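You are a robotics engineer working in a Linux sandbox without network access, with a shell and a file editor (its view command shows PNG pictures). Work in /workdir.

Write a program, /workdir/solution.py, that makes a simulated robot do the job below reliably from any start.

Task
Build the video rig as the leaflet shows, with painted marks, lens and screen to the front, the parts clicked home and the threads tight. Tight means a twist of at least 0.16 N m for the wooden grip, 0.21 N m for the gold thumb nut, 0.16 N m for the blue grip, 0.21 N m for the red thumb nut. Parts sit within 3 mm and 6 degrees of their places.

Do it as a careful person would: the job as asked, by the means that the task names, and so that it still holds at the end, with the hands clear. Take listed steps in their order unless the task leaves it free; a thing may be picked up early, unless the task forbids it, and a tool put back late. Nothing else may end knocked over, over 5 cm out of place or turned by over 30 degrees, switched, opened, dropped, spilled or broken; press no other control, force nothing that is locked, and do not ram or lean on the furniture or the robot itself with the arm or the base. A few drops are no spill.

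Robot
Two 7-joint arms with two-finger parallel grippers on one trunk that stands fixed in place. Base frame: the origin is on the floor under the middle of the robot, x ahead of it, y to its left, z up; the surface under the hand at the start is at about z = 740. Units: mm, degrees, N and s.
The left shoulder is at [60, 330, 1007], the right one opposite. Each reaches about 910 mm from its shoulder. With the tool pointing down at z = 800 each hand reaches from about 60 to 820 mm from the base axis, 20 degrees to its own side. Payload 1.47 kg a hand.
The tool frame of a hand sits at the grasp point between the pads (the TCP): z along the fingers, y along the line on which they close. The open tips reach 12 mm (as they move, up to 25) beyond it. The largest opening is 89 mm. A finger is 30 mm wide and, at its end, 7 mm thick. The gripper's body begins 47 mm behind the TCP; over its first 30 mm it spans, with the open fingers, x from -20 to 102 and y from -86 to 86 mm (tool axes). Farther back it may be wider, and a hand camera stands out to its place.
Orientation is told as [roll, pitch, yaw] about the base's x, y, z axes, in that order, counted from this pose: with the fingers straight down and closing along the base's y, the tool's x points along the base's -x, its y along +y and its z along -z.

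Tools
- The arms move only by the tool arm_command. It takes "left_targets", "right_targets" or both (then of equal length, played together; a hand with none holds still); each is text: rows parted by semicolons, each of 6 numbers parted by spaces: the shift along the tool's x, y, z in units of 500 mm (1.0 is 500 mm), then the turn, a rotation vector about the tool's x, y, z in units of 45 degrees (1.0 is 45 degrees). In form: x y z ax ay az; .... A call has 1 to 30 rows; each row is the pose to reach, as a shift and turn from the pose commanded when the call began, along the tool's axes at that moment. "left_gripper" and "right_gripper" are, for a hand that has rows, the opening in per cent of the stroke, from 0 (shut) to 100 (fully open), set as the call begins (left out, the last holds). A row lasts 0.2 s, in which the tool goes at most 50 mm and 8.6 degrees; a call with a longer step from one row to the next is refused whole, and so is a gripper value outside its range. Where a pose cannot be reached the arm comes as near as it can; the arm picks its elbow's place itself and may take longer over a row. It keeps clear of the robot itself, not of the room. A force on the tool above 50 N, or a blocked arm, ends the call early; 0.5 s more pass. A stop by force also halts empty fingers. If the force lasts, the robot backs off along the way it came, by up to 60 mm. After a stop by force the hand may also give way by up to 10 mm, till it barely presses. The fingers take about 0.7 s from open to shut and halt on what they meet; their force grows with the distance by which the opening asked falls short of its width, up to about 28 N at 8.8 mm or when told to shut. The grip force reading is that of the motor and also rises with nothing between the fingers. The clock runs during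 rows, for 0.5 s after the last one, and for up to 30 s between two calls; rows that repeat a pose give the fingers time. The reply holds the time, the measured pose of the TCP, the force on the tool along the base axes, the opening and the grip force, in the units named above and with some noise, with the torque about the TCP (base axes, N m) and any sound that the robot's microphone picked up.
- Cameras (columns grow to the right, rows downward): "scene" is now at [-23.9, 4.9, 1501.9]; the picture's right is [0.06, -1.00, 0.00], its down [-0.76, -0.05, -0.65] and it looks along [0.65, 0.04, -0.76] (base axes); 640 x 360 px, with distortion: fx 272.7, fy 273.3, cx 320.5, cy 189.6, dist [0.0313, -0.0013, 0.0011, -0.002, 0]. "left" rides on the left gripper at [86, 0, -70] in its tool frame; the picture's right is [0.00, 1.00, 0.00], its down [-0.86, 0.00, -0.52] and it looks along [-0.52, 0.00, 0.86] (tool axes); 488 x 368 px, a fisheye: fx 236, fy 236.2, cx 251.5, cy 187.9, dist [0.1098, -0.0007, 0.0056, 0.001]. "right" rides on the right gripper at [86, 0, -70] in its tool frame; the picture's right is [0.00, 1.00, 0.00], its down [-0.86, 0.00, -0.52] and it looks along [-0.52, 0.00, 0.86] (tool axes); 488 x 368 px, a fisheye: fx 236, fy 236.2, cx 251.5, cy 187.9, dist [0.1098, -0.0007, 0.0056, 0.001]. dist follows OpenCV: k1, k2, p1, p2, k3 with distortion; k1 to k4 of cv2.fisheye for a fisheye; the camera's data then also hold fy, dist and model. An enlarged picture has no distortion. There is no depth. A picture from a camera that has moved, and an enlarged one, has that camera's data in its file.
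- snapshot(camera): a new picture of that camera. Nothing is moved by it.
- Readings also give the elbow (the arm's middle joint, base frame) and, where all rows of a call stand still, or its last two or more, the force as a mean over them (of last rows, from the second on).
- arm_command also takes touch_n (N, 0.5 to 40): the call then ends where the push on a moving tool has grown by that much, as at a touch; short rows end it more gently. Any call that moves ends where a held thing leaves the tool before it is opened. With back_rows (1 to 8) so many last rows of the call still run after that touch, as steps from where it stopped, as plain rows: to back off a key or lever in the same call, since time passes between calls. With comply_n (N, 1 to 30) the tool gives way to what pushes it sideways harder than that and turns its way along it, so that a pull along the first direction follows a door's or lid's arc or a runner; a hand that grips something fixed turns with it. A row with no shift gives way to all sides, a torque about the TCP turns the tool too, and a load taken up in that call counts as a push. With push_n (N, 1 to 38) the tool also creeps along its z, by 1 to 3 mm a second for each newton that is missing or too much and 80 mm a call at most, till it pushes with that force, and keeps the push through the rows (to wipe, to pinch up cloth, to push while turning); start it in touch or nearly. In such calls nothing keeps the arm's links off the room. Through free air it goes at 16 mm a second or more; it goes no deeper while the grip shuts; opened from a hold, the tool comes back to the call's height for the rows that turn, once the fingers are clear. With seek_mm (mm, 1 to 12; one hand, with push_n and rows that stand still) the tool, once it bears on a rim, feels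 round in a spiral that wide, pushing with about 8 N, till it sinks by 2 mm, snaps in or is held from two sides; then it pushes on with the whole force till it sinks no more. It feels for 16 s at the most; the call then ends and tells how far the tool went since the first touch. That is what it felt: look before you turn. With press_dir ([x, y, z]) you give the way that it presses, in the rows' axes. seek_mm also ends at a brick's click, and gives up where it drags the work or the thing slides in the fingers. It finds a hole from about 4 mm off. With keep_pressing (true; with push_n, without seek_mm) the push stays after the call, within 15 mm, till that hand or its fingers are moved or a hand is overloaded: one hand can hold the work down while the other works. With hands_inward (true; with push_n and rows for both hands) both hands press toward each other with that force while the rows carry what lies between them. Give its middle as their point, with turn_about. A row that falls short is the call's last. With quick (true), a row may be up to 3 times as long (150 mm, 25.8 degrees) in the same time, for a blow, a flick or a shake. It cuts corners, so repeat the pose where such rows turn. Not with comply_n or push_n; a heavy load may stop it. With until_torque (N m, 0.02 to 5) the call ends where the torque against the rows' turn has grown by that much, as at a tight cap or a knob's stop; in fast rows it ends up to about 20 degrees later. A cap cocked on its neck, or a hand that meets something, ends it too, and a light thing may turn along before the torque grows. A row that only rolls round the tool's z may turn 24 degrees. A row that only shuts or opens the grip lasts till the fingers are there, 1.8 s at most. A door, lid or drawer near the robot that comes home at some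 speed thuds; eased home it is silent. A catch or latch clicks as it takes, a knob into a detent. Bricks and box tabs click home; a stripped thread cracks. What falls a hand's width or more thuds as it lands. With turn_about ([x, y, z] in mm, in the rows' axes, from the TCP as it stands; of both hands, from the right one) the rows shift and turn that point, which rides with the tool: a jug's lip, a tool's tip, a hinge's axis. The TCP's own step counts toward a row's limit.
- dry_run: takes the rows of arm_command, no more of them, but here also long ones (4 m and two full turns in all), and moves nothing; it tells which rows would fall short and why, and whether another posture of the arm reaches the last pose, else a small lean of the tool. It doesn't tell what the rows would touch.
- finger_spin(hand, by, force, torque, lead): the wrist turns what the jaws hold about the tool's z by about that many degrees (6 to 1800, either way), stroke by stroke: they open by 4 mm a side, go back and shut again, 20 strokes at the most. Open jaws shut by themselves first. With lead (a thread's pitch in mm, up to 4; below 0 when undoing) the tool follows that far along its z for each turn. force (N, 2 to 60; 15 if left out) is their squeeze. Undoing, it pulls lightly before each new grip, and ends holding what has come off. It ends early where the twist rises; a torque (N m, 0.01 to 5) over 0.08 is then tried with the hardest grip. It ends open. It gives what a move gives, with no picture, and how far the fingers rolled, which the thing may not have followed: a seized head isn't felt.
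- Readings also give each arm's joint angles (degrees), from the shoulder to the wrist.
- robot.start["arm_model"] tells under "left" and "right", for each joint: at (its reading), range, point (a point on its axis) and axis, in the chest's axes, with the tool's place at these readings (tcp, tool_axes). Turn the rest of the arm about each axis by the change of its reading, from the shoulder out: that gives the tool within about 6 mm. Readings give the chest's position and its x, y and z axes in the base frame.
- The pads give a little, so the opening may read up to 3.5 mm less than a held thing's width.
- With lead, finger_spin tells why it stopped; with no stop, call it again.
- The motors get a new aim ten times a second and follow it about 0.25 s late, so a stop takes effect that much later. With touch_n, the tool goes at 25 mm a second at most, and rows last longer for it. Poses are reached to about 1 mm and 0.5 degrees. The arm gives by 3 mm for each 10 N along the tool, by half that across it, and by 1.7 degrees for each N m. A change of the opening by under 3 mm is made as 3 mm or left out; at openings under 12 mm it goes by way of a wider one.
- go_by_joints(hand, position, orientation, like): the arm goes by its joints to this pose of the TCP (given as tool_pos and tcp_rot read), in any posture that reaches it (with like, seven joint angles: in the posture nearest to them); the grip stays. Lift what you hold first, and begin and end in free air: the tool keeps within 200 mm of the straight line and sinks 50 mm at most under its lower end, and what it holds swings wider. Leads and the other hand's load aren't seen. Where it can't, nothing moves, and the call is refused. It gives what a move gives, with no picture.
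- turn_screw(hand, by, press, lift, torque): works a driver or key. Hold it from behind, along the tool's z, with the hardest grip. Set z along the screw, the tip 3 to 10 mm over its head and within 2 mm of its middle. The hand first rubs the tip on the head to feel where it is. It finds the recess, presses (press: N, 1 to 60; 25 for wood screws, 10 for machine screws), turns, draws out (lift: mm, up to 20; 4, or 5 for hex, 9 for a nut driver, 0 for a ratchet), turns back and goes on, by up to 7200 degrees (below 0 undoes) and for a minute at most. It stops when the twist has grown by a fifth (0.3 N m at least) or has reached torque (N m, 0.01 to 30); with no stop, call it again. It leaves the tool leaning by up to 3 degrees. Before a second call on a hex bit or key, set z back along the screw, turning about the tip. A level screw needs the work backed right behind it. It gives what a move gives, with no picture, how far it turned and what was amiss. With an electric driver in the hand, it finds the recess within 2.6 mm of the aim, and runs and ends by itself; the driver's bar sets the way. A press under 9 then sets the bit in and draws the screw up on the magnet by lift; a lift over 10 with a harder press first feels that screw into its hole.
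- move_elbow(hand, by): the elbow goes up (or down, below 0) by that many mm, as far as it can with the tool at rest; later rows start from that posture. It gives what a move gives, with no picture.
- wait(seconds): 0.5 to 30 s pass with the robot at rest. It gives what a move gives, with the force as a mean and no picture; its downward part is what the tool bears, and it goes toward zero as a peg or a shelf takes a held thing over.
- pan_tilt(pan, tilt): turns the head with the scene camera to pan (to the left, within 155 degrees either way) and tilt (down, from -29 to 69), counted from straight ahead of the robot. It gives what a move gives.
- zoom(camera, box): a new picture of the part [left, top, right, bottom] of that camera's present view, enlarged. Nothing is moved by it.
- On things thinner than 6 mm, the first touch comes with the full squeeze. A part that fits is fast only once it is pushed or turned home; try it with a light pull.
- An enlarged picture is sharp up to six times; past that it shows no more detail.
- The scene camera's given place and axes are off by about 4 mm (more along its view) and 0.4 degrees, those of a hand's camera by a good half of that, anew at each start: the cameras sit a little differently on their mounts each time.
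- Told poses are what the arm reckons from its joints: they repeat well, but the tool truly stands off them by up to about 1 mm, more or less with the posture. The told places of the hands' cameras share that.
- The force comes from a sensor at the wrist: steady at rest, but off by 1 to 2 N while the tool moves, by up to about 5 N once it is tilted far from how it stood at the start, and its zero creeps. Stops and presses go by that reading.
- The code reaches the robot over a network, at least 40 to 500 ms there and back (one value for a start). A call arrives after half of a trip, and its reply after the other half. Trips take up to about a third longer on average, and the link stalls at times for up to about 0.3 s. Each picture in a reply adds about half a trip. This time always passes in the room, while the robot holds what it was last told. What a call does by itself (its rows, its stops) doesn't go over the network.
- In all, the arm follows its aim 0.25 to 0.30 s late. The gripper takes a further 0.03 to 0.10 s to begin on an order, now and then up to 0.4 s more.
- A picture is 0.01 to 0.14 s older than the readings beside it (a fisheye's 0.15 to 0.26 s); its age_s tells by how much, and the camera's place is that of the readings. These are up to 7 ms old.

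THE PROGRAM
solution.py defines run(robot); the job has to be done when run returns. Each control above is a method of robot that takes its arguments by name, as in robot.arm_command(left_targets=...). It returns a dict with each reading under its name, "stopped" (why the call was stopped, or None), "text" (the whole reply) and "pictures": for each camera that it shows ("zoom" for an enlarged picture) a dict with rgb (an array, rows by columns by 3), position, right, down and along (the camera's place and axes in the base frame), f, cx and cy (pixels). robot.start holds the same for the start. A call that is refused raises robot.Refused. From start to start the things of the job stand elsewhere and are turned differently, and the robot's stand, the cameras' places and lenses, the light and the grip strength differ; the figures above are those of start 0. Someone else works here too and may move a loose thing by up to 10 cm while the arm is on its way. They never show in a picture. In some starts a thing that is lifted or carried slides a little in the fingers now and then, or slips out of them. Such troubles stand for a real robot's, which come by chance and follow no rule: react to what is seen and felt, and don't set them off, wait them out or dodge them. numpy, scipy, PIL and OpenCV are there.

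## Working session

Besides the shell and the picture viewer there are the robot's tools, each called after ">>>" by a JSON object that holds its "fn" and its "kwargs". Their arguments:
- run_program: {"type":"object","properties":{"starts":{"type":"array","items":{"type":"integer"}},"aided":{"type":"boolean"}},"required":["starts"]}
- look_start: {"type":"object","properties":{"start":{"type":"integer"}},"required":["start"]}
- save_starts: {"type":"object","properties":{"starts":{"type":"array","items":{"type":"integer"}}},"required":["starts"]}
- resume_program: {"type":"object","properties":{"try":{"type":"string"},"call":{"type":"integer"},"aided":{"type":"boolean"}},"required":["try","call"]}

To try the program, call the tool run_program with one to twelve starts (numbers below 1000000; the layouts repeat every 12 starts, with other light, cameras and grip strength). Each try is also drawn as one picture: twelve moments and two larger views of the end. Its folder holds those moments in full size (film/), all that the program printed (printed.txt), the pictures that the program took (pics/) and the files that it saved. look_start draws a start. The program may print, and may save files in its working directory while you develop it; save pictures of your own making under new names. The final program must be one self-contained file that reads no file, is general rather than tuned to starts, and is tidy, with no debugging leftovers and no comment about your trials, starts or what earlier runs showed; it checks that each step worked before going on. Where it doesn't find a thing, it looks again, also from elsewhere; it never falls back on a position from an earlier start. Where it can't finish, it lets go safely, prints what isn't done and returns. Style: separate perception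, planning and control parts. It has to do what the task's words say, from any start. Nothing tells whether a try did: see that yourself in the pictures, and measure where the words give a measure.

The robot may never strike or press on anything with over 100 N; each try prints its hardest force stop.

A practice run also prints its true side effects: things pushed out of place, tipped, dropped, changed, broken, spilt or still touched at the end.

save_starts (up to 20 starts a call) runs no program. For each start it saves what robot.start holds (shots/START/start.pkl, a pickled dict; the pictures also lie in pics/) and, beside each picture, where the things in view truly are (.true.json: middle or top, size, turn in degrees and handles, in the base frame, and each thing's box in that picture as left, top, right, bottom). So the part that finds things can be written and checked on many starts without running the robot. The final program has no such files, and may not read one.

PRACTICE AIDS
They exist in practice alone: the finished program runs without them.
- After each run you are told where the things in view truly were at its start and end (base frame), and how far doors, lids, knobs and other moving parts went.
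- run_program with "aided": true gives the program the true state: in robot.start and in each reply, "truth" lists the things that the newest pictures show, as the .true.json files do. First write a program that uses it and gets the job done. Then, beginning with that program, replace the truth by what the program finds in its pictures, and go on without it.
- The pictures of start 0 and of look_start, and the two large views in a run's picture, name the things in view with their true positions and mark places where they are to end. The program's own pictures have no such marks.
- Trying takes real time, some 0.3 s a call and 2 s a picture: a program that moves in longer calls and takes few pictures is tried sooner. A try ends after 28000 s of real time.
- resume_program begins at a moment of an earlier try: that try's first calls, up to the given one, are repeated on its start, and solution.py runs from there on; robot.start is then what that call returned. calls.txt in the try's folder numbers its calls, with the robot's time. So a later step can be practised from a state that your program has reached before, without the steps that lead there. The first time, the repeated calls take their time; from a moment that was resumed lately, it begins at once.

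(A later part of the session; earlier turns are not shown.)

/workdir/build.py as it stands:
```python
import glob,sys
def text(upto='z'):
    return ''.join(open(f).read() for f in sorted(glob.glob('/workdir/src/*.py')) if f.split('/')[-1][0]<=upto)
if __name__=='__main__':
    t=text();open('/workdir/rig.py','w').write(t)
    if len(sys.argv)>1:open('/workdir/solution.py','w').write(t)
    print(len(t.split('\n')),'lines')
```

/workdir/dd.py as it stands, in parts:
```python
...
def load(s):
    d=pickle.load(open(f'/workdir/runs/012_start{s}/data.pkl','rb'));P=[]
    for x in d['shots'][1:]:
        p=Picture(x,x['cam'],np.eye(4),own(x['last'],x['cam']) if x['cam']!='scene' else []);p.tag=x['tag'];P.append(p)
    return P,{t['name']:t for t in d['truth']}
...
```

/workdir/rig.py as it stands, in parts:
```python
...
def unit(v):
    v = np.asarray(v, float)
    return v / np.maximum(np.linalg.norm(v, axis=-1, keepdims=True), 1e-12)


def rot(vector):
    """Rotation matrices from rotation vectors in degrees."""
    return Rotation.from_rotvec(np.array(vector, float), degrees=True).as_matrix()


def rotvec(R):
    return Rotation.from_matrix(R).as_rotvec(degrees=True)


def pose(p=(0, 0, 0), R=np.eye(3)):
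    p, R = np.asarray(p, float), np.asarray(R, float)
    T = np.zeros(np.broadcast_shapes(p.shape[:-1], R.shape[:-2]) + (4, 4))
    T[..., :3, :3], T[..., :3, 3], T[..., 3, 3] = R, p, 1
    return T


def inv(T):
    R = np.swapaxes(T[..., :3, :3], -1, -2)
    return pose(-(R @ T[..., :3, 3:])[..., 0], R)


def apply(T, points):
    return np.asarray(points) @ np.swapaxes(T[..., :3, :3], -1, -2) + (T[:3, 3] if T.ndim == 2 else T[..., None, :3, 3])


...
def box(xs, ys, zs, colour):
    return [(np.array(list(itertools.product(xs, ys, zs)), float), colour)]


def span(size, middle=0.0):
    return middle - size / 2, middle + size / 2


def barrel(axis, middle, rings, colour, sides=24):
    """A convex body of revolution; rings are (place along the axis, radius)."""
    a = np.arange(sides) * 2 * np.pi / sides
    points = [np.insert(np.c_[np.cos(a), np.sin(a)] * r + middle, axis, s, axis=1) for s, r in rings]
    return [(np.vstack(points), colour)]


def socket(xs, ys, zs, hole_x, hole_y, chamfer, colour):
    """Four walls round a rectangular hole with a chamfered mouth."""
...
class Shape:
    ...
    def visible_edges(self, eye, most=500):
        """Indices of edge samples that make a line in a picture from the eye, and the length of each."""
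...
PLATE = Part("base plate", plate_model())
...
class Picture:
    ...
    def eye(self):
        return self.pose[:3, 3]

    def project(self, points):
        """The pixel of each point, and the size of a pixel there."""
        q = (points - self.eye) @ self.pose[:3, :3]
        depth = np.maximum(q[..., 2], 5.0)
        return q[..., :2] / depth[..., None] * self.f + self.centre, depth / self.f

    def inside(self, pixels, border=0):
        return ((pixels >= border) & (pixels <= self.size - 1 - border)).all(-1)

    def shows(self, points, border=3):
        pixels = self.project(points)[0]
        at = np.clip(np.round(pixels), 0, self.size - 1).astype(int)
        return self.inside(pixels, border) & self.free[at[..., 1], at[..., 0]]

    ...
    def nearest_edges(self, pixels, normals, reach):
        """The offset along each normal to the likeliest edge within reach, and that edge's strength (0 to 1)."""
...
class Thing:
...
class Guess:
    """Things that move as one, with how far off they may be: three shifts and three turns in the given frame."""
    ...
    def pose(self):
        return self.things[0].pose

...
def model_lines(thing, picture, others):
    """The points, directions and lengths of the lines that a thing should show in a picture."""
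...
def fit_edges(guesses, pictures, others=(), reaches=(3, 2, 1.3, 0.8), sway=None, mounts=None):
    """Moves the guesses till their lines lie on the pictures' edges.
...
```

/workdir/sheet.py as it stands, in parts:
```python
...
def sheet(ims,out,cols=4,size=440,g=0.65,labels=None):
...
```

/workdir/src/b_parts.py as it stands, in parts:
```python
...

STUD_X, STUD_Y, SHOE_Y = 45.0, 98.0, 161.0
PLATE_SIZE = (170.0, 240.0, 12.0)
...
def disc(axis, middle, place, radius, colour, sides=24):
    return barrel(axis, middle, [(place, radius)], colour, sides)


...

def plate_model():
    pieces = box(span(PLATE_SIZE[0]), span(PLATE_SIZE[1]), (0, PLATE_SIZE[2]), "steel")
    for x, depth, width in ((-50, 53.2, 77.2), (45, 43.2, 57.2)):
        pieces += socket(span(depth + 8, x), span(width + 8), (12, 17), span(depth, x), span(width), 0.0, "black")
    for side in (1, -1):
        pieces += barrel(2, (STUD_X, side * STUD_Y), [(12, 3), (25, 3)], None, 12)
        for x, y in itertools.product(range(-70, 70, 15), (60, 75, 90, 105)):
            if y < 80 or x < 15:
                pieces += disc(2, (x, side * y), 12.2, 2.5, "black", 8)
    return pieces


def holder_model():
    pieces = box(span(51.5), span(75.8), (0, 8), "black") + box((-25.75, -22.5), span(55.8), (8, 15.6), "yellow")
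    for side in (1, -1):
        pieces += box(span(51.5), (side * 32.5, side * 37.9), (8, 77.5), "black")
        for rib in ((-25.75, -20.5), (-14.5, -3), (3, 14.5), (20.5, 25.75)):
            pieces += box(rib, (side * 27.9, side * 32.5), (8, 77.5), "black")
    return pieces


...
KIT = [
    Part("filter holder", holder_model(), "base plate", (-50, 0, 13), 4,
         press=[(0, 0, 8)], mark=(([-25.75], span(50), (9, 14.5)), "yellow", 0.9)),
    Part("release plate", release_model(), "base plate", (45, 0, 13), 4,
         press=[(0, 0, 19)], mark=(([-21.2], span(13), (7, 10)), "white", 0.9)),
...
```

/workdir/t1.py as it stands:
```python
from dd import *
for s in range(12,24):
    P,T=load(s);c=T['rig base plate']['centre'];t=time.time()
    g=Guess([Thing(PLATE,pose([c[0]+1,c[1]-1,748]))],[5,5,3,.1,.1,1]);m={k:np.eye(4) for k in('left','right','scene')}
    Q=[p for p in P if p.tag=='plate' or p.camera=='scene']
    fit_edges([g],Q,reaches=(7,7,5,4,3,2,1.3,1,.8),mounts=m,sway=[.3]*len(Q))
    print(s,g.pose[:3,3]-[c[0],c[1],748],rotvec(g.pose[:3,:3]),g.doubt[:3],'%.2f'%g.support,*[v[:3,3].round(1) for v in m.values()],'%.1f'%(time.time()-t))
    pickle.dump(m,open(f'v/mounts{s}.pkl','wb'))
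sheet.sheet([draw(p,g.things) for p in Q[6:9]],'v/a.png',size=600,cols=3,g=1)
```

```bash
cd /workdir; cat > t2.py <<'E'
from dd import *
from scipy.optimize import least_squares
H=np.array([(x,s*y,12.) for s in(1,-1) for x in range(-70,70,15) for y in(60,75,90,105) if y<80 or x<15])
def blobs(p,T):
    g=p.rgb.astype(np.float32).mean(2);u,gr=p.project(apply(T,H));out=[]
    for k,(a,q) in enumerate(zip(u,gr)):
        r=int(5.2/q)
        if not p.inside(a,r+3) or not p.shows(apply(T,H[k])):continue
        c=a.copy()
        for it in range(3):
            w=cv2.getRectSubPix(g,(2*r+1,2*r+1),tuple(map(float,c)));yy,xx=np.mgrid[-r:r+1,-r:r+1];ring=(np.hypot(xx,yy)>r-1.5)&(np.hypot(xx,yy)<r+.5)
            bg=np.median(w[ring]);d=np.clip((bg-w)/(bg-w.min()+1e-3)-.3,0,.4)*(np.hypot(xx,yy)<r)
            if d.sum()==0:break
            c=c+[(d*xx).sum()/d.sum(),(d*yy).sum()/d.sum()]
        if bg-w.min()>15 and w[ring].std()<.12*bg:out.append((k,*c))
    return np.array(out)
for s in range(12,24):
    P,T=load(s);c=T['rig base plate']['centre'];m=pickle.load(open(f'v/mounts{s}.pkl','rb'));Q=[p for p in P if p.tag=='plate']
    B=pose([c[0],c[1],748]);obs=[]
    g=Guess([Thing(PLATE,B)],[5,5,3,.1,.1,1]);fit_edges([g],Q,reaches=(7,7,5,4,3,2,1.3,1,.8),mounts={k:np.eye(4) for k in('left','right')},sway=[.3]*8)
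    E=[]
    for p in Q:
        b=blobs(p,g.pose);obj=H[b[:,0].astype(int)];K=np.array([[p.f,0,p.centre[0]],[0,p.f,p.centre[1]],[0,0,1]])
        ok,r,t,inl=cv2.solvePnPRansac(obj,np.ascontiguousarray(b[:,1:]),K,None,reprojectionError=.7);inl=inl[:,0];r,t=cv2.solvePnPRefineLM(obj[inl],np.ascontiguousarray(b[inl,1:]),K,None,r,t)
        C=inv(pose(t[:,0],cv2.Rodrigues(r)[0]));e=cv2.projectPoints(obj[inl],r,t,K,None)[0][:,0]-b[inl,1:];E.append((p.told,C,p.camera));
        if s<15:d=inv(p.told)@B@C;print(' ',p.camera,len(b),len(inl),'%.2f'%e.std(),d[:3,3],rotvec(d[:3,:3]),p.told[:3,3],p.told[:3,2])
    def res(x):
        o=[]
        for told,C,cam in E:
            k=6 if cam=='left' else 12;d=inv(told@pose(x[k:k+3],rot(x[k+3:k+6])))@B@pose(x[:3],rot(x[3:6]))@C;o+=[*apply(d,[0,0,300])-[0,0,300],*rotvec(d[:3,:3])*3]
        return np.array(o)
    r=least_squares(res,np.zeros(18));print(s,r.x[:6],r.x[6:12],r.x[12:],r.fun.reshape(-1,6).std(0))
E
python3 t2.py
```

```text
  left 64 5 0.07 [-35.57 282.72 264.67] [75.12  9.55  0.77] [ 598.   -51.9 1032.4] [ 0.43  0.41 -0.8 ]Traceback (most recent call last):
  File "/workdir/t2.py", line 24, in <module>
    ok,r,t,inl=cv2.solvePnPRansac(obj,np.ascontiguousarray(b[:,1:]),K,None,reprojectionError=.7);inl=inl[:,0];r,t=cv2.solvePnPRefineLM(obj[inl],np.ascontiguousarray(b[inl,1:]),K,None,r,t)
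                                                                                                     ~~~^^^^^
TypeError: 'NoneType' object is not subscriptable
```

```bash
cd /workdir; python3 - <<'E'
s=open('t2.py').read()
a=s.index("        ok,r,t,inl=");b=s.index("        C=inv(pose")
s=s[:a]+"""        W=inv(inv(g.pose)@p.pose);r=cv2.Rodrigues(W[:3,:3])[0];t=W[:3,3:].copy();inl=np.arange(len(b))
        for th in(3,1.5,.7,.5):
            r,t=cv2.solvePnPRefineLM(obj[inl],np.ascontiguousarray(b[inl,1:]),K,None,r,t);inl=np.nonzero(np.linalg.norm(cv2.projectPoints(obj,r,t,K,None)[0][:,0]-b[:,1:],axis=1)<th)[0]
"""+s[b:]
open('t2.py','w').write(s)
E
python3 t2.py
```

```text
  left 64 64 0.06 [ 0.62 -2.54  3.2 ] [-0.07  0.39  0.19] [ 598.   -51.9 1032.4] [ 0.43  0.41 -0.8 ]
  left 64 64 0.06 [ 2.28 -2.81  3.5 ] [-0.01  0.28  0.13] [ 671.3  -94.3 1033.1] [-0.12  0.47 -0.87]
  left 64 64 0.05 [ 1.64 -3.1   3.64] [-0.    0.34  0.13] [727.8 220.7 989.9] [-0.26 -0.72 -0.65]
  left 64 64 0.06 [ 1.62 -1.6   3.97] [0.07 0.32 0.16] [ 566.6   29.4 1031.1] [ 0.42 -0.21 -0.88]
  right 64 64 0.06 [ 0.01 -1.15 -3.95] [-0.07  0.15 -0.03] [ 672.7  -95.6 1031.6] [ 0.03  0.59 -0.8 ]
  right 64 64 0.05 [-1.1  -0.74 -4.29] [ 0.03  0.15 -0.  ] [ 631.6  138.9 1032. ] [ 0.03 -0.46 -0.89]
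  right 64 64 0.06 [-0.63 -0.3  -3.76] [ 0.09  0.21 -0.01] [ 686.9  -22.7 1056.1] [ 0.07 -0.03 -1.  ]
  right 64 64 0.06 [-0.38 -1.37 -3.99] [-0.    0.23  0.04] [514.6  95.6 990.1] [ 0.75 -0.24 -0.62]
12 [-0.29 -0.06  1.04 -0.08  0.01  0.02] [ 1.46 -2.04  2.7  -0.01  0.37  0.12] [-0.55 -0.51 -4.93  0.    0.2  -0.04] [0.33 0.25 0.24 0.05 0.07 0.03]
  left 64 64 0.06 [ 1.74 -0.34 -0.68] [-0.12 -0.17  0.37] [ 600.   -51.6 1031.9] [ 0.43  0.42 -0.8 ]
  left 64 64 0.06 [1.26 1.24 0.36] [-0.24  0.08 -0.04] [ 673.3  -95.5 1031.7] [-0.12  0.48 -0.87]
  left 64 64 0.06 [-0.06 -0.12  0.72] [-0.35 -0.01 -0.2 ] [728.9 219.2 990.9] [-0.26 -0.71 -0.65]
  left 64 64 0.07 [-0.75  0.33  0.23] [-0.2  -0.04 -0.13] [ 569.    30.5 1032.7] [ 0.41 -0.21 -0.89]
  right 64 64 0.06 [ 0.75 -4.59 -1.68] [-0.12 -0.11  0.5 ] [ 671.7  -93.3 1032.2] [ 0.03  0.59 -0.81]
  right 64 64 0.06 [ 1.96 -3.22 -1.78] [0.29 0.11 0.59] [ 631.   140.5 1031.8] [ 0.02 -0.46 -0.89]
  right 64 64 0.06 [ 3.03 -2.63 -0.99] [0.15 0.12 0.55] [ 685.7  -21.5 1056. ] [ 0.07 -0.04 -1.  ]
  right 64 64 0.06 [ 2.36 -2.99 -0.64] [0.08 0.12 0.57] [513.5  96.3 990.3] [ 0.75 -0.23 -0.62]
13 [-0.36  0.05  1.1  -0.07 -0.    0.09] [ 0.37  0.84 -0.76 -0.23  0.02 -0.08] [ 1.91 -2.94 -2.27  0.09  0.1   0.46] [1.02 0.75 0.53 0.35 0.32 0.45]
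  left 64 64 0.06 [-1.79 -1.21 10.34] [-0.08 -0.03  0.2 ] [ 597.6  -51.5 1032.1] [ 0.43  0.42 -0.8 ]
  left 64 64 0.06 [-1.53 -1.33  7.25] [ 0.06 -0.05  0.04] [ 672.1  -95.4 1032. ] [-0.13  0.48 -0.87]
  left 64 64 0.05 [-1.66 -2.2   6.9 ] [-0.14 -0.03  0.24] [727.7 218.8 989.7] [-0.26 -0.72 -0.65]
  left 64 64 0.06 [-0.97 -0.9   8.54] [-0.1  -0.01  0.14] [ 567.2   28.8 1032.2] [ 0.41 -0.21 -0.89]
  right 64 64 0.06 [-1.39 -0.4  -3.79] [ 0.18 -0.35 -0.33] [ 673.6  -94.3 1033. ] [ 0.03  0.59 -0.8 ]
  right 64 64 0.06 [-1.65  0.35 -2.65] [ 0.23 -0.02 -0.14] [ 630.8  140.2 1032.5] [ 0.03 -0.46 -0.89]
  right 64 64 0.06 [-1.91  0.92 -2.79] [ 0.03  0.08 -0.19] [ 686.3  -21.8 1055.7] [ 0.07 -0.03 -1.  ]
  right 64 64 0.06 [-2.03  0.68 -3.14] [-0.14 -0.12 -0.11] [514.   97.2 990.3] [ 0.75 -0.24 -0.62]
14 [-1.27  0.2   1.    0.04  0.12 -0.  ] [-1.47 -0.72  7.29 -0.08 -0.06  0.16] [-1.78  0.91 -4.19  0.09 -0.12 -0.19] [0.41 0.48 0.83 0.18 0.24 0.18]
15 [ 0.1  -0.14  1.37 -0.17 -0.06  0.15] [-0.24 -2.05  2.57 -0.26  0.23  0.17] [ 1.66 -0.28  0.3  -0.17 -0.12 -0.13] [0.57 0.45 0.29 0.26 0.08 0.11]
16 [ 0.09 -0.96  1.14 -0.18 -0.03 -0.03] [ 2.4  -1.34  0.7  -0.24 -0.09 -0.08] [-0.76 -2.04 -0.98  0.08  0.22  0.19] [0.39 0.57 0.36 0.11 0.1  0.1 ]
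17 [-0.66  0.08  1.84 -0.05  0.01  0.07] [ 0.61 -1.82 -1.9   0.04  0.04  0.29] [ 0.83 -1.06 -5.77 -0.15  0.35 -0.19] [0.53 0.37 0.36 0.08 0.1  0.07]
18 [ 0.06  0.19  1.2  -0.   -0.03  0.12] [-1.03 -1.96 -7.   -0.19  0.15 -0.12] [-1.59  2.35  0.21  0.1   0.05 -0.12] [0.28 0.47 0.29 0.13 0.05 0.08]
19 [-0.15  0.16  1.01 -0.    0.    0.03] [-0.62 -1.89 -0.33  0.05  0.13  0.17] [ 1.37  0.61 -5.23  0.09  0.04  0.13] [0.29 0.32 0.17 0.17 0.15 0.06]
20 [ 0.64 -0.42  0.84 -0.06 -0.    0.02] [-0.06  0.22  2.04 -0.1   0.3  -0.12] [ 0.16 -1.14 -1.21 -0.17 -0.03 -0.08] [0.5  0.82 0.32 0.12 0.13 0.15]
21 [-0.42 -0.29  1.26 -0.01 -0.    0.1 ] [ 0.09 -1.86  4.35  0.03  0.26  0.05] [ 0.17  0.46 -4.82 -0.14 -0.11  0.2 ] [0.51 0.51 0.42 0.06 0.08 0.04]
22 [ 0.16  0.54  2.24  0.05 -0.07  0.14] [-1.94 -0.21  0.58  0.09  0.28 -0.01] [-0.26  1.72  0.52 -0.11  0.08 -0.01] [0.26 0.32 0.28 0.13 0.13 0.07]
23 [-0.03  0.81  1.23  0.03 -0.02  0.1 ] [ 1.33 -0.88  2.1   0.09  0.14  0.16] [ 2.13  0.65  2.31 -0.13  0.08  0.27] [0.55 0.47 0.31 0.07 0.08 0.09]
```

```bash
cd /workdir; cat > lev.py <<'E'
# corrections of the coordinate levels of a model, from posed pictures
from dd import *
def levels(items,reach=1.6,minw=30,sym=(0,1,0)):
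    """items: (thing,picture,others)"""
    rows=[];keys={}
    for t,p,o in items:
        pts,al,ln=model_lines(t,p,o)
        if not len(pts):continue
        n=unit(np.cross(pts-p.eye,al));fl=n@p.pose[:3,:2];u,g=p.project(pts);off,st=p.nearest_edges(u,unit(fl),max(2,int(np.ceil(reach/g.mean()))))
        q=apply(inv(t.pose),pts);a=al@t.pose[:3,:3];nn=n@t.pose[:3,:3]
        for i in range(len(q)):
            if np.abs(a[i]).max()<.999 or st[i]<.3:continue
            r={}
            for k in range(3):
                if abs(a[i,k])<.01:
                    v=round(q[i,k],1);key=(k,abs(v) if sym[k] else v);r[keys.setdefault(key,len(keys))]=nn[i,k]*(np.sign(v) if sym[k] and v else 1)
            rows.append((r,off[i]*g[i]*np.linalg.norm(fl[i]),st[i]*ln[i]))
    A=np.zeros((len(rows),len(keys)));b=np.array([r[1] for r in rows]);w=np.array([r[2] for r in rows])
    for i,r in enumerate(rows):
        for k,v in r[0].items():A[i,k]=v
    x=np.zeros(len(keys))
    for _ in range(10):ww=w/(1+((b-A@x)/.3)**2);N=(A.T*ww)@A;x=np.linalg.solve(N+np.eye(len(x)),A.T@(ww*b))
    for k in range(3):print('xyz'[k],' '.join('%g:%+.2f'%(key[1],x[i]) for key,i in sorted(keys.items()) if key[0]==k and N[i,i]>minw))
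E
cat > t3.py <<'E'
exec(open('t2.py').read().split('for s in range')[0])
from lev import levels
items=[]
for s in range(12,24,2):
    P,T=load(s);c=T['rig base plate']['centre'];Q=[p for p in P if p.tag=='plate']
    g=Guess([Thing(PLATE,pose([c[0],c[1],748]))],[5,5,3,.1,.1,1]);fit_edges([g],Q,reaches=(7,7,5,4,3,2,1.3,1,.8),mounts={k:np.eye(4) for k in('left','right')},sway=[.3]*8)
    for p in Q:
        b=blobs(p,g.pose);obj=H[b[:,0].astype(int)];K=np.array([[p.f,0,p.centre[0]],[0,p.f,p.centre[1]],[0,0,1]])
        W=inv(inv(g.pose)@p.pose);r=cv2.Rodrigues(W[:3,:3])[0];t=W[:3,3:].copy();r,t=cv2.solvePnPRefineLM(obj,np.ascontiguousarray(b[:,1:]),K,None,r,t)
        p.pose=inv(pose(t[:,0],cv2.Rodrigues(r)[0]));items.append((Thing(PLATE,np.eye(4)),p,[]))
levels(items,minw=300)
def c2(p,pt,r=22,size=450):
    u,g=p.project(np.array(pt,float));k=size/2/(r/g);M=np.array([[k,0,size/2-k*u[0]],[0,k,size/2-k*u[1]]]);im=cv2.warpAffine(p.rgb,M,(size,size),flags=cv2.INTER_CUBIC);im=(255*(im/255.)**.65).astype(np.uint8)
    S=PLATE.shape;i=S.visible_edges(p.eye,9000)[0]
    for a in np.round(p.project(S.edge_points[i])[0]*k+M[:,2]).astype(int):
        if 0<=a.min() and a.max()<size:cv2.circle(im,tuple(map(int,a)),1,(255,0,255),-1)
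    return im
sheet.sheet([c2(items[j][1],pt) for j in(0,7) for pt in((-75,45,12),(35,92,12),(70,30,12),(35,-92,12))],'v/a.png',size=450,g=1)
E
python3 t3.py
```

```text
x -85:+1.09 -80.6:+1.28 -76.6:+0.13 -23.4:+1.04 -19.4:+1.12 19.4:+0.49 23.4:+0.06 66.6:+0.08 70.6:-0.57 85:-0.68
y 28.6:+0.13 32.6:-0.63 38.6:+0.23 42.6:-0.09 120:-1.05
z 12:-0.53 17:-0.24
```

View /workdir/v/a.png

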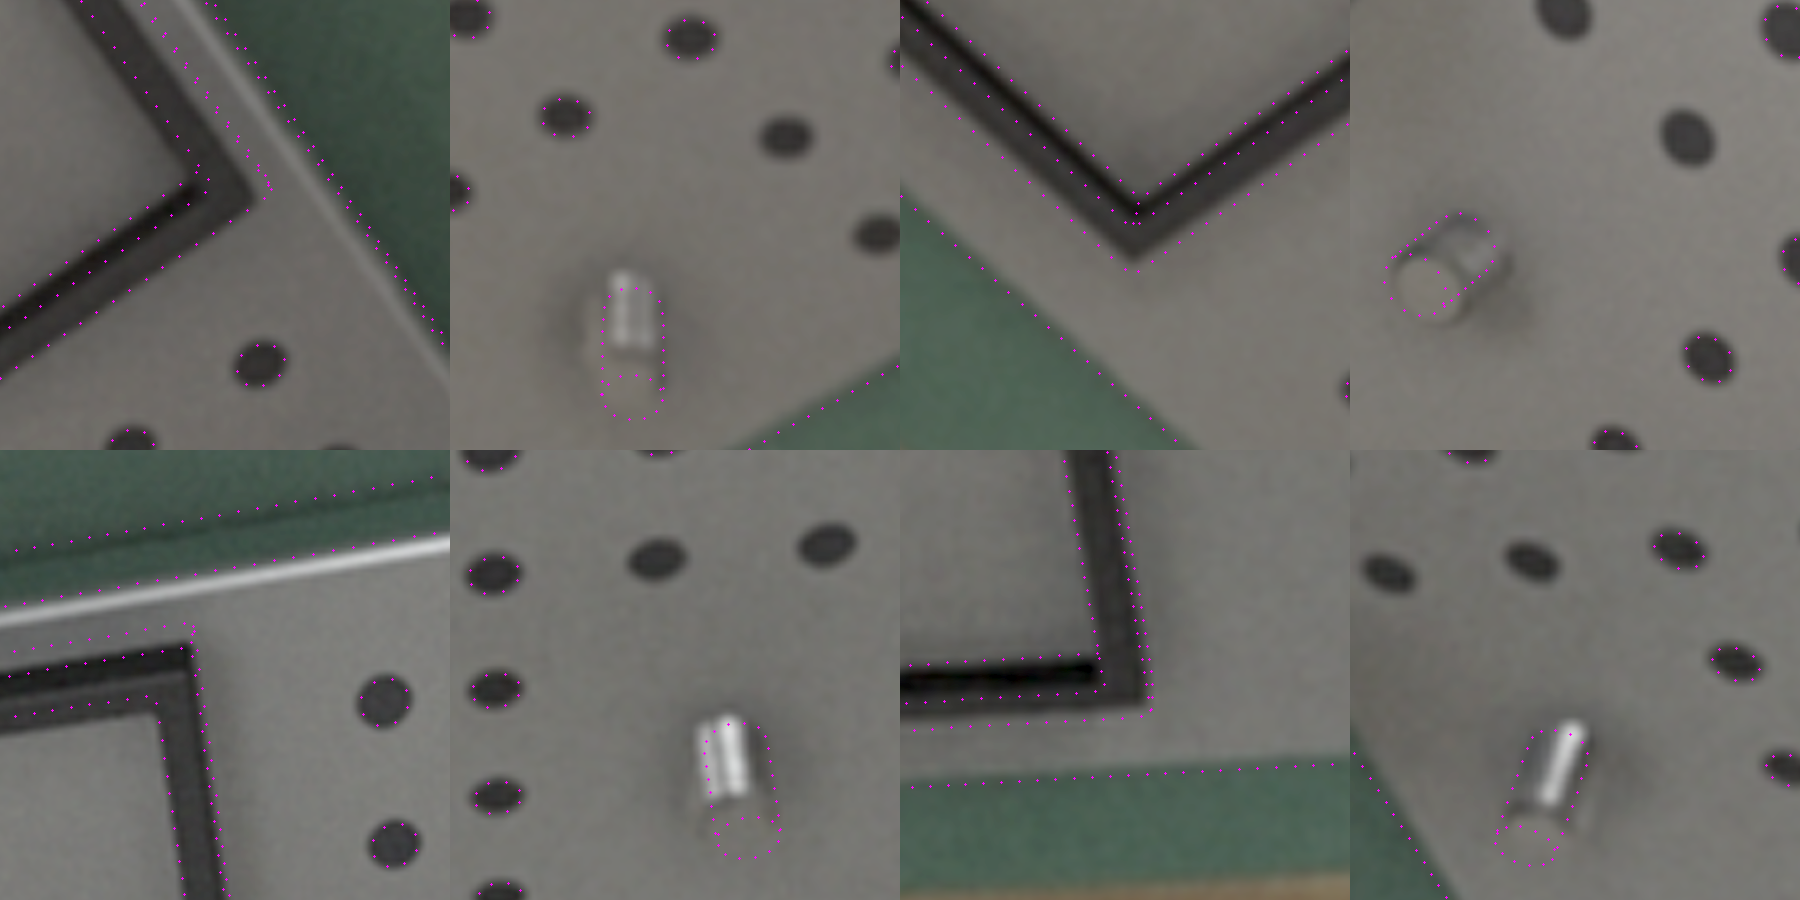

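```bash
cd /workdir; sed -i 's/for x, depth, width in ((-50, 53.2, 77.2), (45, 43.2, 57.2)):/for x, depth, width in ((-48, 53.2, 77.2), (45, 43.2, 57.2)):/; s/(12, 17), span(depth, x)/(12, 15.8), span(depth, x)/; s/if y < 80 or x < 15:/if y < 80 or x < 25:/; s/STUD_X, STUD_Y, SHOE_Y = 45.0, 98.0, 161.0/STUD_X, STUD_Y, SHOE_Y = 45.0, 97.0, 161.0/' src/b_parts.py; python3 build.py; python3 t3.py; grep -n "front\|frame" runs/008_start0/printed.txt runs/009_start0/printed.txt | head; cat fits.txt | head -60
```

```text
773 lines
x -85:+1.10 -78.6:-0.68 -74.6:-0.32 -21.4:-0.84 -17.4:-0.66 19.4:+0.48 23.4:+0.16 66.6:+0.12 70.6:-0.37 85:-0.73
y 28.6:+0.12 32.6:-0.45 38.6:-0.20 42.6:+0.04 120:-1.08
z 12:-0.44 15.8:+0.54
runs/008_start0/printed.txt:1:frame      [646.3, 29.7, 781.6] [0.0, 0.0, 90.1] F [0.2, -0.9, 0.3] [-0.01, 0.71, 0.06] w 60.8 28.6 []
base: t=10.1 fx=-49.1 fw=77.3 fd=53.1 wall=3.9 h=1.4 c=-0.1 rx=45.8 rw=57.5 rd=43.3 sx=46.5 sy=100.4 sr=1.9 sh=3.5 rh=0.8 | res 0.31
   pose [696.08  30.56 747.83] [ 0.02  0.09 -0.  ]
release: w=55.3 d=41.4 h=13.5 bw=19.6 bd=13.8 bh=18.2 mw=16.2 m0=6.1 m1=10.9 p0=15.1 p1=24.9 pd=33.9 | res 0.08
   pose [600.96 200.52 748.07] [0.18 0.23 0.1 ]
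camera: w=111.7 d=39.8 h=64.3 by0=21.5 by1=52.5 bd=16.0 bx=4.0 cy0=-50.5 cy1=-25.8 cd=3.4 cx=3.9 c=0.0 pw=36.8 pt=27.4 px0=-22.8 px1=20.6 pxt0=-10.0 pxt1=21.6 ph=78.9 sw=19.5 si=15.0 sh=83.9 sx=0.6 lr=25.0 lz=33.6 ll=-61.1 gy0=31.1 gy1=55.0 gx=-31.9 gz0=-0.8 gz1=57.9 | res 0.16
   pose [691.21 255.6  748.85] [ 0.06 -0.23  0.1 ]
yellow: w=63.4 t=4.7 h=73.1 tw=25.4 th=91.0 r=25.3 z=39.5 sw=77.4 sd=18.4 sh=15.2 | res 0.09
   pose [780.82 380.68 748.03] [-0.01  0.02 -0.  ]
card: w=23.7 t=2.1 h=31.5 sw=36.2 sd=14.7 sh=11.3 | res 0.07
   pose [540.93 280.66 747.84] [-0.06  0.04 -0.07]
level: w=20.5 z=5.9 h=21.6 r=6.1 f=11.4? | res 0.11
   pose [451.27 386.65 740.15] [-0.   -0.01 51.74]
bar: l=361.2 w=28.1 h=9.2 sy=160.7 so=22.0 si=14.9 sh=22.1 c=-0.0 hy=97.7 hr=5.0 m0=21.7? m1=75.5 mx=-6.3 | res 0.12
   pose [526.52  30.   748.18] [-0.03 -0.19  0.08]
orange: w=29.6 t=13.7 h=43.7 | res 0.09
   pose [581.96 318.7  748.54] [  0.03  -0.09 -30.21]
[ 773.84 -234.96  812.  ]
light: w=75.2 d=33.5 z0=18.4 z1=67.6 bw=40.9 bd=15.7 bx=4.0 rd=8.5 lip=60.0 slot=5.4 fw=28.0 fz=21.2 pw=61.3 p0=21.3 p1=63.1 gw=62.8 | res 0.13
   pose [ 773.28 -234.52  748.07] [ 0.03 -0.33 -0.01]
[ 698.57 -345.01  826.  ]
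monitor: w=86.3 d=15.8 z0=18.6 z1=74.8 sw=86.1 s0=19.0 s1=70.3 fw=27.2 fh=11.2 f=13.4 | res 0.14
   pose [ 699.81 -344.61  748.  ] [ 0.1   0.1  -0.04]
[ 597.37 -146.9   772.  ]
mount: l=57.0 w=31.7 z0=18.2 z1=22.4 il=49.7 iw=22.0 zf=22.0 f=13.4 c=0.4 | res 0.11
   pose [ 597.16 -147.15  748.04] [ 0.78  0.07 27.69]
[ 561.69 -330.75  776.  ]
mic: l=49.0 w=20.5 h=25.4 az=16.9 tr=10.4 tl=50.7 nr=7.0 h0=-33.5 h1=-63.1 hr=14.9 sx=9.3 sl=10.2 sw=6.4 hc=3.6 | res 0.22
   pose [ 562.43 -331.14  747.93] [ -1.52  -0.81 -82.35]
diffuser: w=64.9 t=3.9 h=44.9 tw=23.4 th=60.9 sw=78.8 sd=17.3 sh=13.2 | res 0.09
   pose [ 780.08 -344.58  748.39] [-0.01 -0.14  0.04]
teal: w=39.3 t=14.1 h=47.3 | res 0.11
   pose [ 694.6  -234.52  748.12] [ 0.02  0.11 -0.16]
gold: r=15.0 h=14.2 hr=4.3 | res 0.22
   pose [ 643.54 -230.42  748.36] [ 0.19 -0.15  0.15]
grip: r0=12.2 z0=17.0 r=14.9 z1=118.9 r1=12.5 z2=124.9 sr=3.0 z3=145.8 c=10.3? | res 0.09
   pose [ 704.42 -139.44  748.01] [0.05 0.   0.  ]
holder: w=75.7 d=50.9 h=76.9 fl=7.8 wall=32.2 rib=27.9 s0=-18.8 s1=-1.1 s2=16.1 sw=4.2 m=15.6 | res 0.12
   pose [665.72 400.42 773.77] [103.08 -39.21 103.02]
hood: w=63.6 t=4.8 h=73.5 tw=25.5 th=85.4 r=23.3 z=39.8 nr=25.7 nx=-12.0 fx=-38.0 fy=36.0 fz=36.1 e=3.6 | res 0.09
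   pose [493.53 399.43 740.  ] [-11.17  -0.05 179.46]
```

View /workdir/v/a.png

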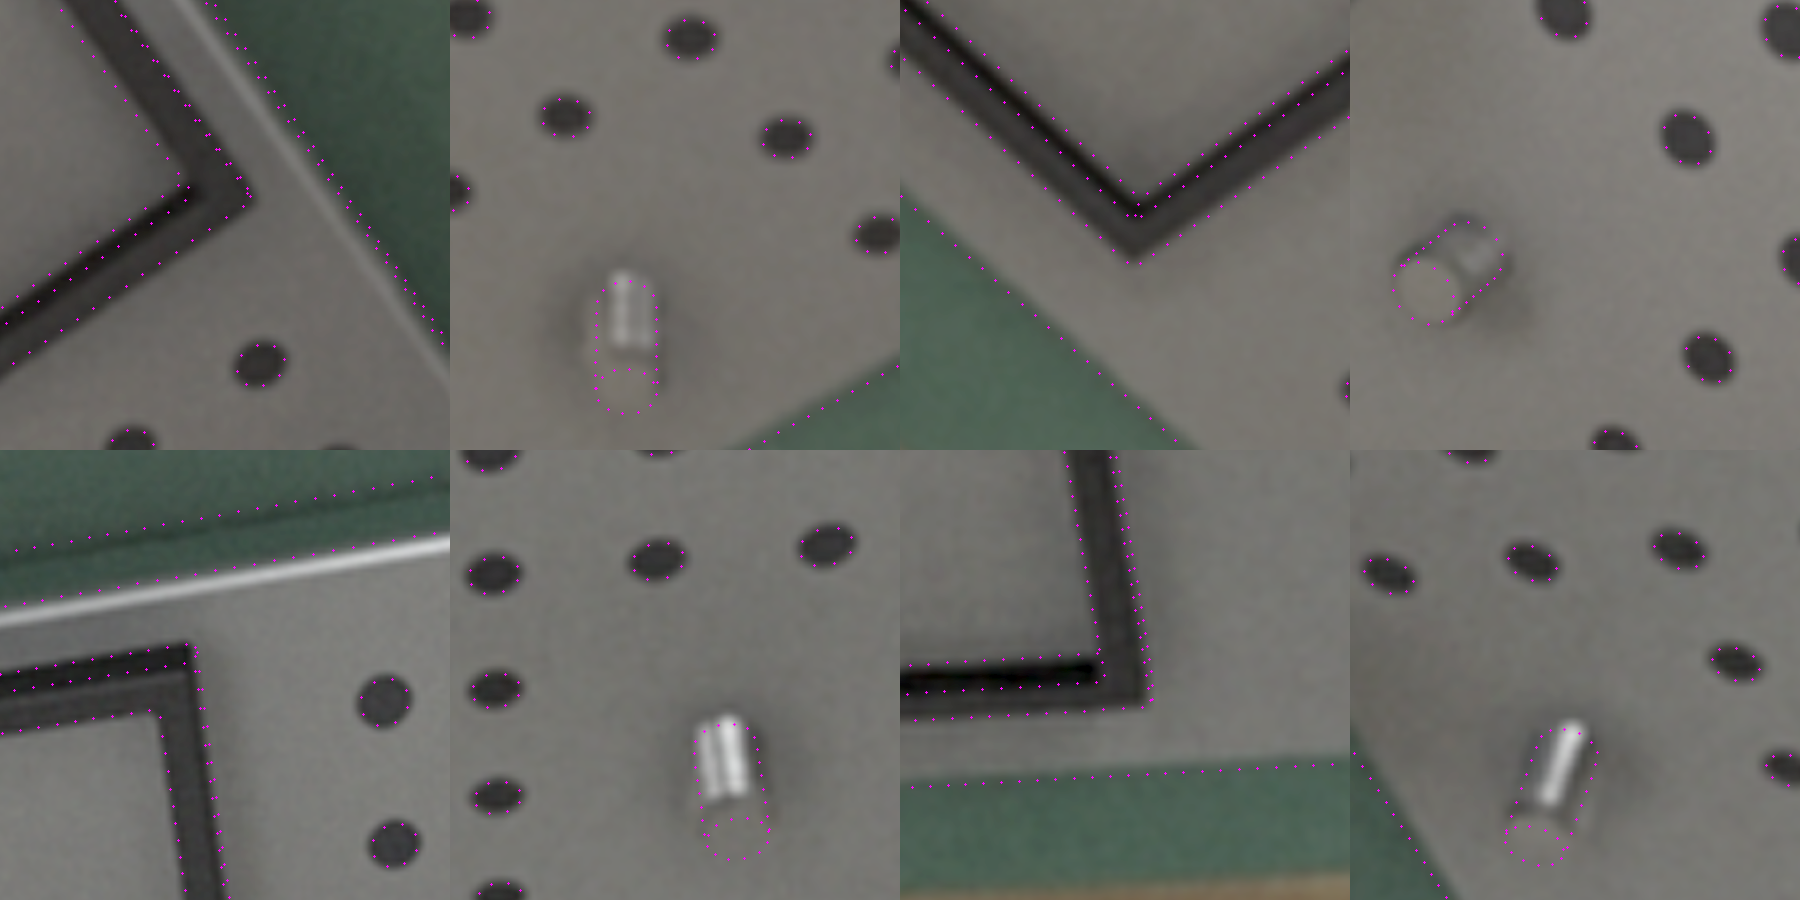

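```bash
cd /workdir; python3 - <<'E'
s=open('src/b_parts.py').read()
a=s.index('def plate_model');b=s.index('def holder_model')
s=s[:a]+'''def plate_model():
    pieces = box(span(168), span(238), (0, 12), "steel")
    for x, depth, width in ((FRONT_X, 52.8, 77.0), (STUD_X, 43.0, 57.2)):
        pieces += socket(span(depth + 7.6, x), span(width + 7.6), (12, 16.8), span(depth, x), span(width), 0.0, "black")
    for side in (1, -1):
        pieces += barrel(2, (STUD_X, side * STUD_Y), [(12, 3), (25, 3)], None, 12)
        for x, y in itertools.product(range(-70, 70, 15), (60, 75, 90, 105)):
            if y < 80 or x < 25:
                pieces += disc(2, (x, side * y), 12.5, 2.7, "black", 8)
    return pieces


'''+s[b:]
s=s.replace('STUD_X, STUD_Y, SHOE_Y = 45.0, 97.0, 161.0\nPLATE_SIZE = (170.0, 240.0, 12.0)\n','FRONT_X, STUD_X, STUD_Y, SHOE_Y = -48.6, 45.0, 97.2, 161.0\n').replace('(-50, 0, 13), 4,','(FRONT_X, 0, 12), 4,').replace('(45, 0, 13), 4,','(STUD_X, 0, 12), 4,')
open('src/b_parts.py','w').write(s)
s=open('t3.py').read()
s=s.replace("from lev import","H[:,2]=12.5\nfrom lev import").replace("range(12,24,2)","range(12,24)").replace("levels(items,minw=300)","levels(items,minw=300)\nfor k in range(0,96,24):levels(items[k:k+8],minw=100)")
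open('t3.py','w').write(s)
E
python3 build.py; python3 t3.py; python3 t1.py
```

```text
772 lines
x -84:+0.08 -78.8:-0.46 -75:-0.05 -22.2:-0.07 -18.4:+0.18 19.7:+0.16 23.5:-0.04 66.5:+0.15 70.3:-0.23 84:+0.26
y 28.6:+0.11 32.4:-0.38 38.5:+0.06 42.3:+0.12 119:-0.09
z 12:+0.05 16.8:+0.39
x -84:+0.03 -78.8:-0.44 -75:-0.06 -22.2:-0.06 -18.4:+0.22 19.7:+0.15 23.5:-0.03 66.5:+0.15 70.3:-0.23 84:+0.28
y 28.6:+0.14 32.4:-0.42 38.5:+0.06 42.3:+0.13 119:-0.08
z 12:+0.05 16.8:+0.30
x -84:+0.14 -78.8:-0.53 -75:-0.03 -22.2:-0.20 -18.4:+0.17 19.7:+0.17 23.5:-0.02 66.5:+0.22 70.3:-0.13 84:+0.26
y 28.6:+0.06 32.4:-0.28 38.5:-0.01 42.3:+0.14 119:-0.16
z 12:-0.03 16.8:+0.17
x -84:+0.08 -78.8:-0.45 -75:-0.08 -22.2:+0.02 -18.4:+0.20 19.7:+0.18 23.5:-0.04 66.5:+0.12 70.3:-0.26 84:+0.29
y 28.6:+0.13 32.4:-0.41 38.5:+0.09 42.3:+0.12 119:-0.10
z 12:+0.01 16.8:+0.51
x -84:-0.11 -78.8:-0.43 -75:+0.13 -22.2:+0.13 -18.4:+0.24 19.7:+0.37 23.5:-0.02 66.5:+0.23 70.3:-0.12 84:+0.30
y 28.6:+0.08 32.4:-0.30 38.5:-0.01 42.3:+0.13 119:-0.10
z 12:+0.03 16.8:+0.06
12 [-0.19 -0.07  0.56] [-0.04 -0.03 -0.15] [0.1  0.08 0.24] 0.89 [ 1.9 -2.4  2.7] [-0.6 -1.1 -5.1] [-2.8  8.6 -3.4] 0.4
13 [-0.06 -0.07  0.57] [-0.13 -0.03 -0.  ] [0.1  0.08 0.25] 0.88 [ 0.7  0.2 -0.6] [ 1.5 -3.7 -2.6] [-0.7  4.8  3.1] 0.4
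14 [-1.61  0.19  1.03] [ 0.06  0.05 -0.18] [0.1  0.08 0.24] 0.87 [-1.  -1.   6.6] [-1.   0.2 -4.9] [-2.1  2.9  0.9] 0.4
15 [ 0.11 -0.01  0.9 ] [-0.14 -0.15  0.23] [0.1  0.08 0.24] 0.83 [-0.3 -2.7  2.5] [ 1.5 -0.6  0.2] [ 2.7 -6.5 -8.3] 0.4
16 [ 0.12 -0.9   0.9 ] [-0.2  -0.04  0.25] [0.1  0.08 0.25] 0.91 [ 2.  -2.3  0.1] [-0.6 -2.5 -1.1] [-0.8  8.7 -3.8] 0.4
17 [-0.51  0.11  1.02] [-0.02 -0.05 -0.03] [0.1  0.08 0.25] 0.90 [ 1.  -2.4 -1.6] [ 0.8 -1.5 -5.6] [-0.6  5.3 -0.4] 0.4
18 [0.13 0.17 0.7 ] [ 0.03 -0.1  -0.09] [0.1  0.08 0.25] 0.90 [-1.2 -2.6 -6.9] [-1.3  1.4 -0. ] [-3.4  4.4 10.2] 0.4
19 [-0.03  0.16  0.43] [ 0.01 -0.09 -0.05] [0.1  0.08 0.25] 0.90 [-0.8 -2.5 -0.3] [ 1.7 -0.  -5.2] [-0.5  2.5  8.1] 0.4
20 [ 0.79 -0.45  0.05] [-0.08 -0.08 -0.06] [0.1  0.08 0.24] 0.89 [ 0.2 -0.2  2.2] [ 0.3 -1.8 -1.1] [-0.4 -1.3  0.9] 0.4
21 [-0.59 -0.71  1.67] [ 0.02 -0.02 -0.09] [0.1  0.09 0.26] 0.88 [-0.2 -2.   3.7] [ 0.3  0.2 -5.9] [2.7 5.2 2.2] 0.4
22 [0.09 0.44 2.03] [ 0.12 -0.15 -0.13] [0.1  0.08 0.25] 0.89 [-1.9 -0.6  0.5] [0.1 1.1 0.1] [0.1 3.  3.6] 0.4
23 [0.02 0.73 0.75] [ 0.06 -0.09  0.01] [0.1  0.08 0.25] 0.89 [ 1.6 -1.3  2.3] [2.2 0.2 2.2] [2.4 1.1 1.2] 0.4
```

```bash
cd /workdir; cat >> dd.py <<'E'
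def loadc(s):
    P,T=load(s);m=pickle.load(open(f'/workdir/v/mounts{s}.pkl','rb'))
    for p in P:p.pose=p.told@m[p.camera]
    return P,T
def up(p,im=None):
    im=p.rgb if im is None else im
    return im[::-1,::-1] if p.pose[0,1]>0 else im
E
python3 -c "
from dd import *
P,T=loadc(13);print([(p.camera,p.tag,p.rgb.shape,round(p.f)) for p in P][:11])
sheet.sheet([up(P[i]) for i in (0,2,4,1,3,5)],'v/a.png',cols=3,size=620,g=.8)
sheet.sheet([up(P[i]) for i in (9,8,17,16,7,6,15,14)],'v/b.png',cols=4,size=480,g=.8)
"
```

```text
[('scene', 'head', (358, 640, 3), 1252), ('scene', 'head', (358, 640, 3), 1252), ('scene', 'head', (358, 640, 3), 1216), ('scene', 'head', (358, 640, 3), 1216), ('scene', 'head', (358, 640, 3), 1225), ('scene', 'head', (358, 640, 3), 1224), ('left', 'top', (488, 488, 3), 474), ('left', 'top', (488, 488, 3), 474), ('left', 'top', (488, 488, 3), 474), ('left', 'top', (488, 488, 3), 474), ('left', 'plate', (488, 488, 3), 443)]
```

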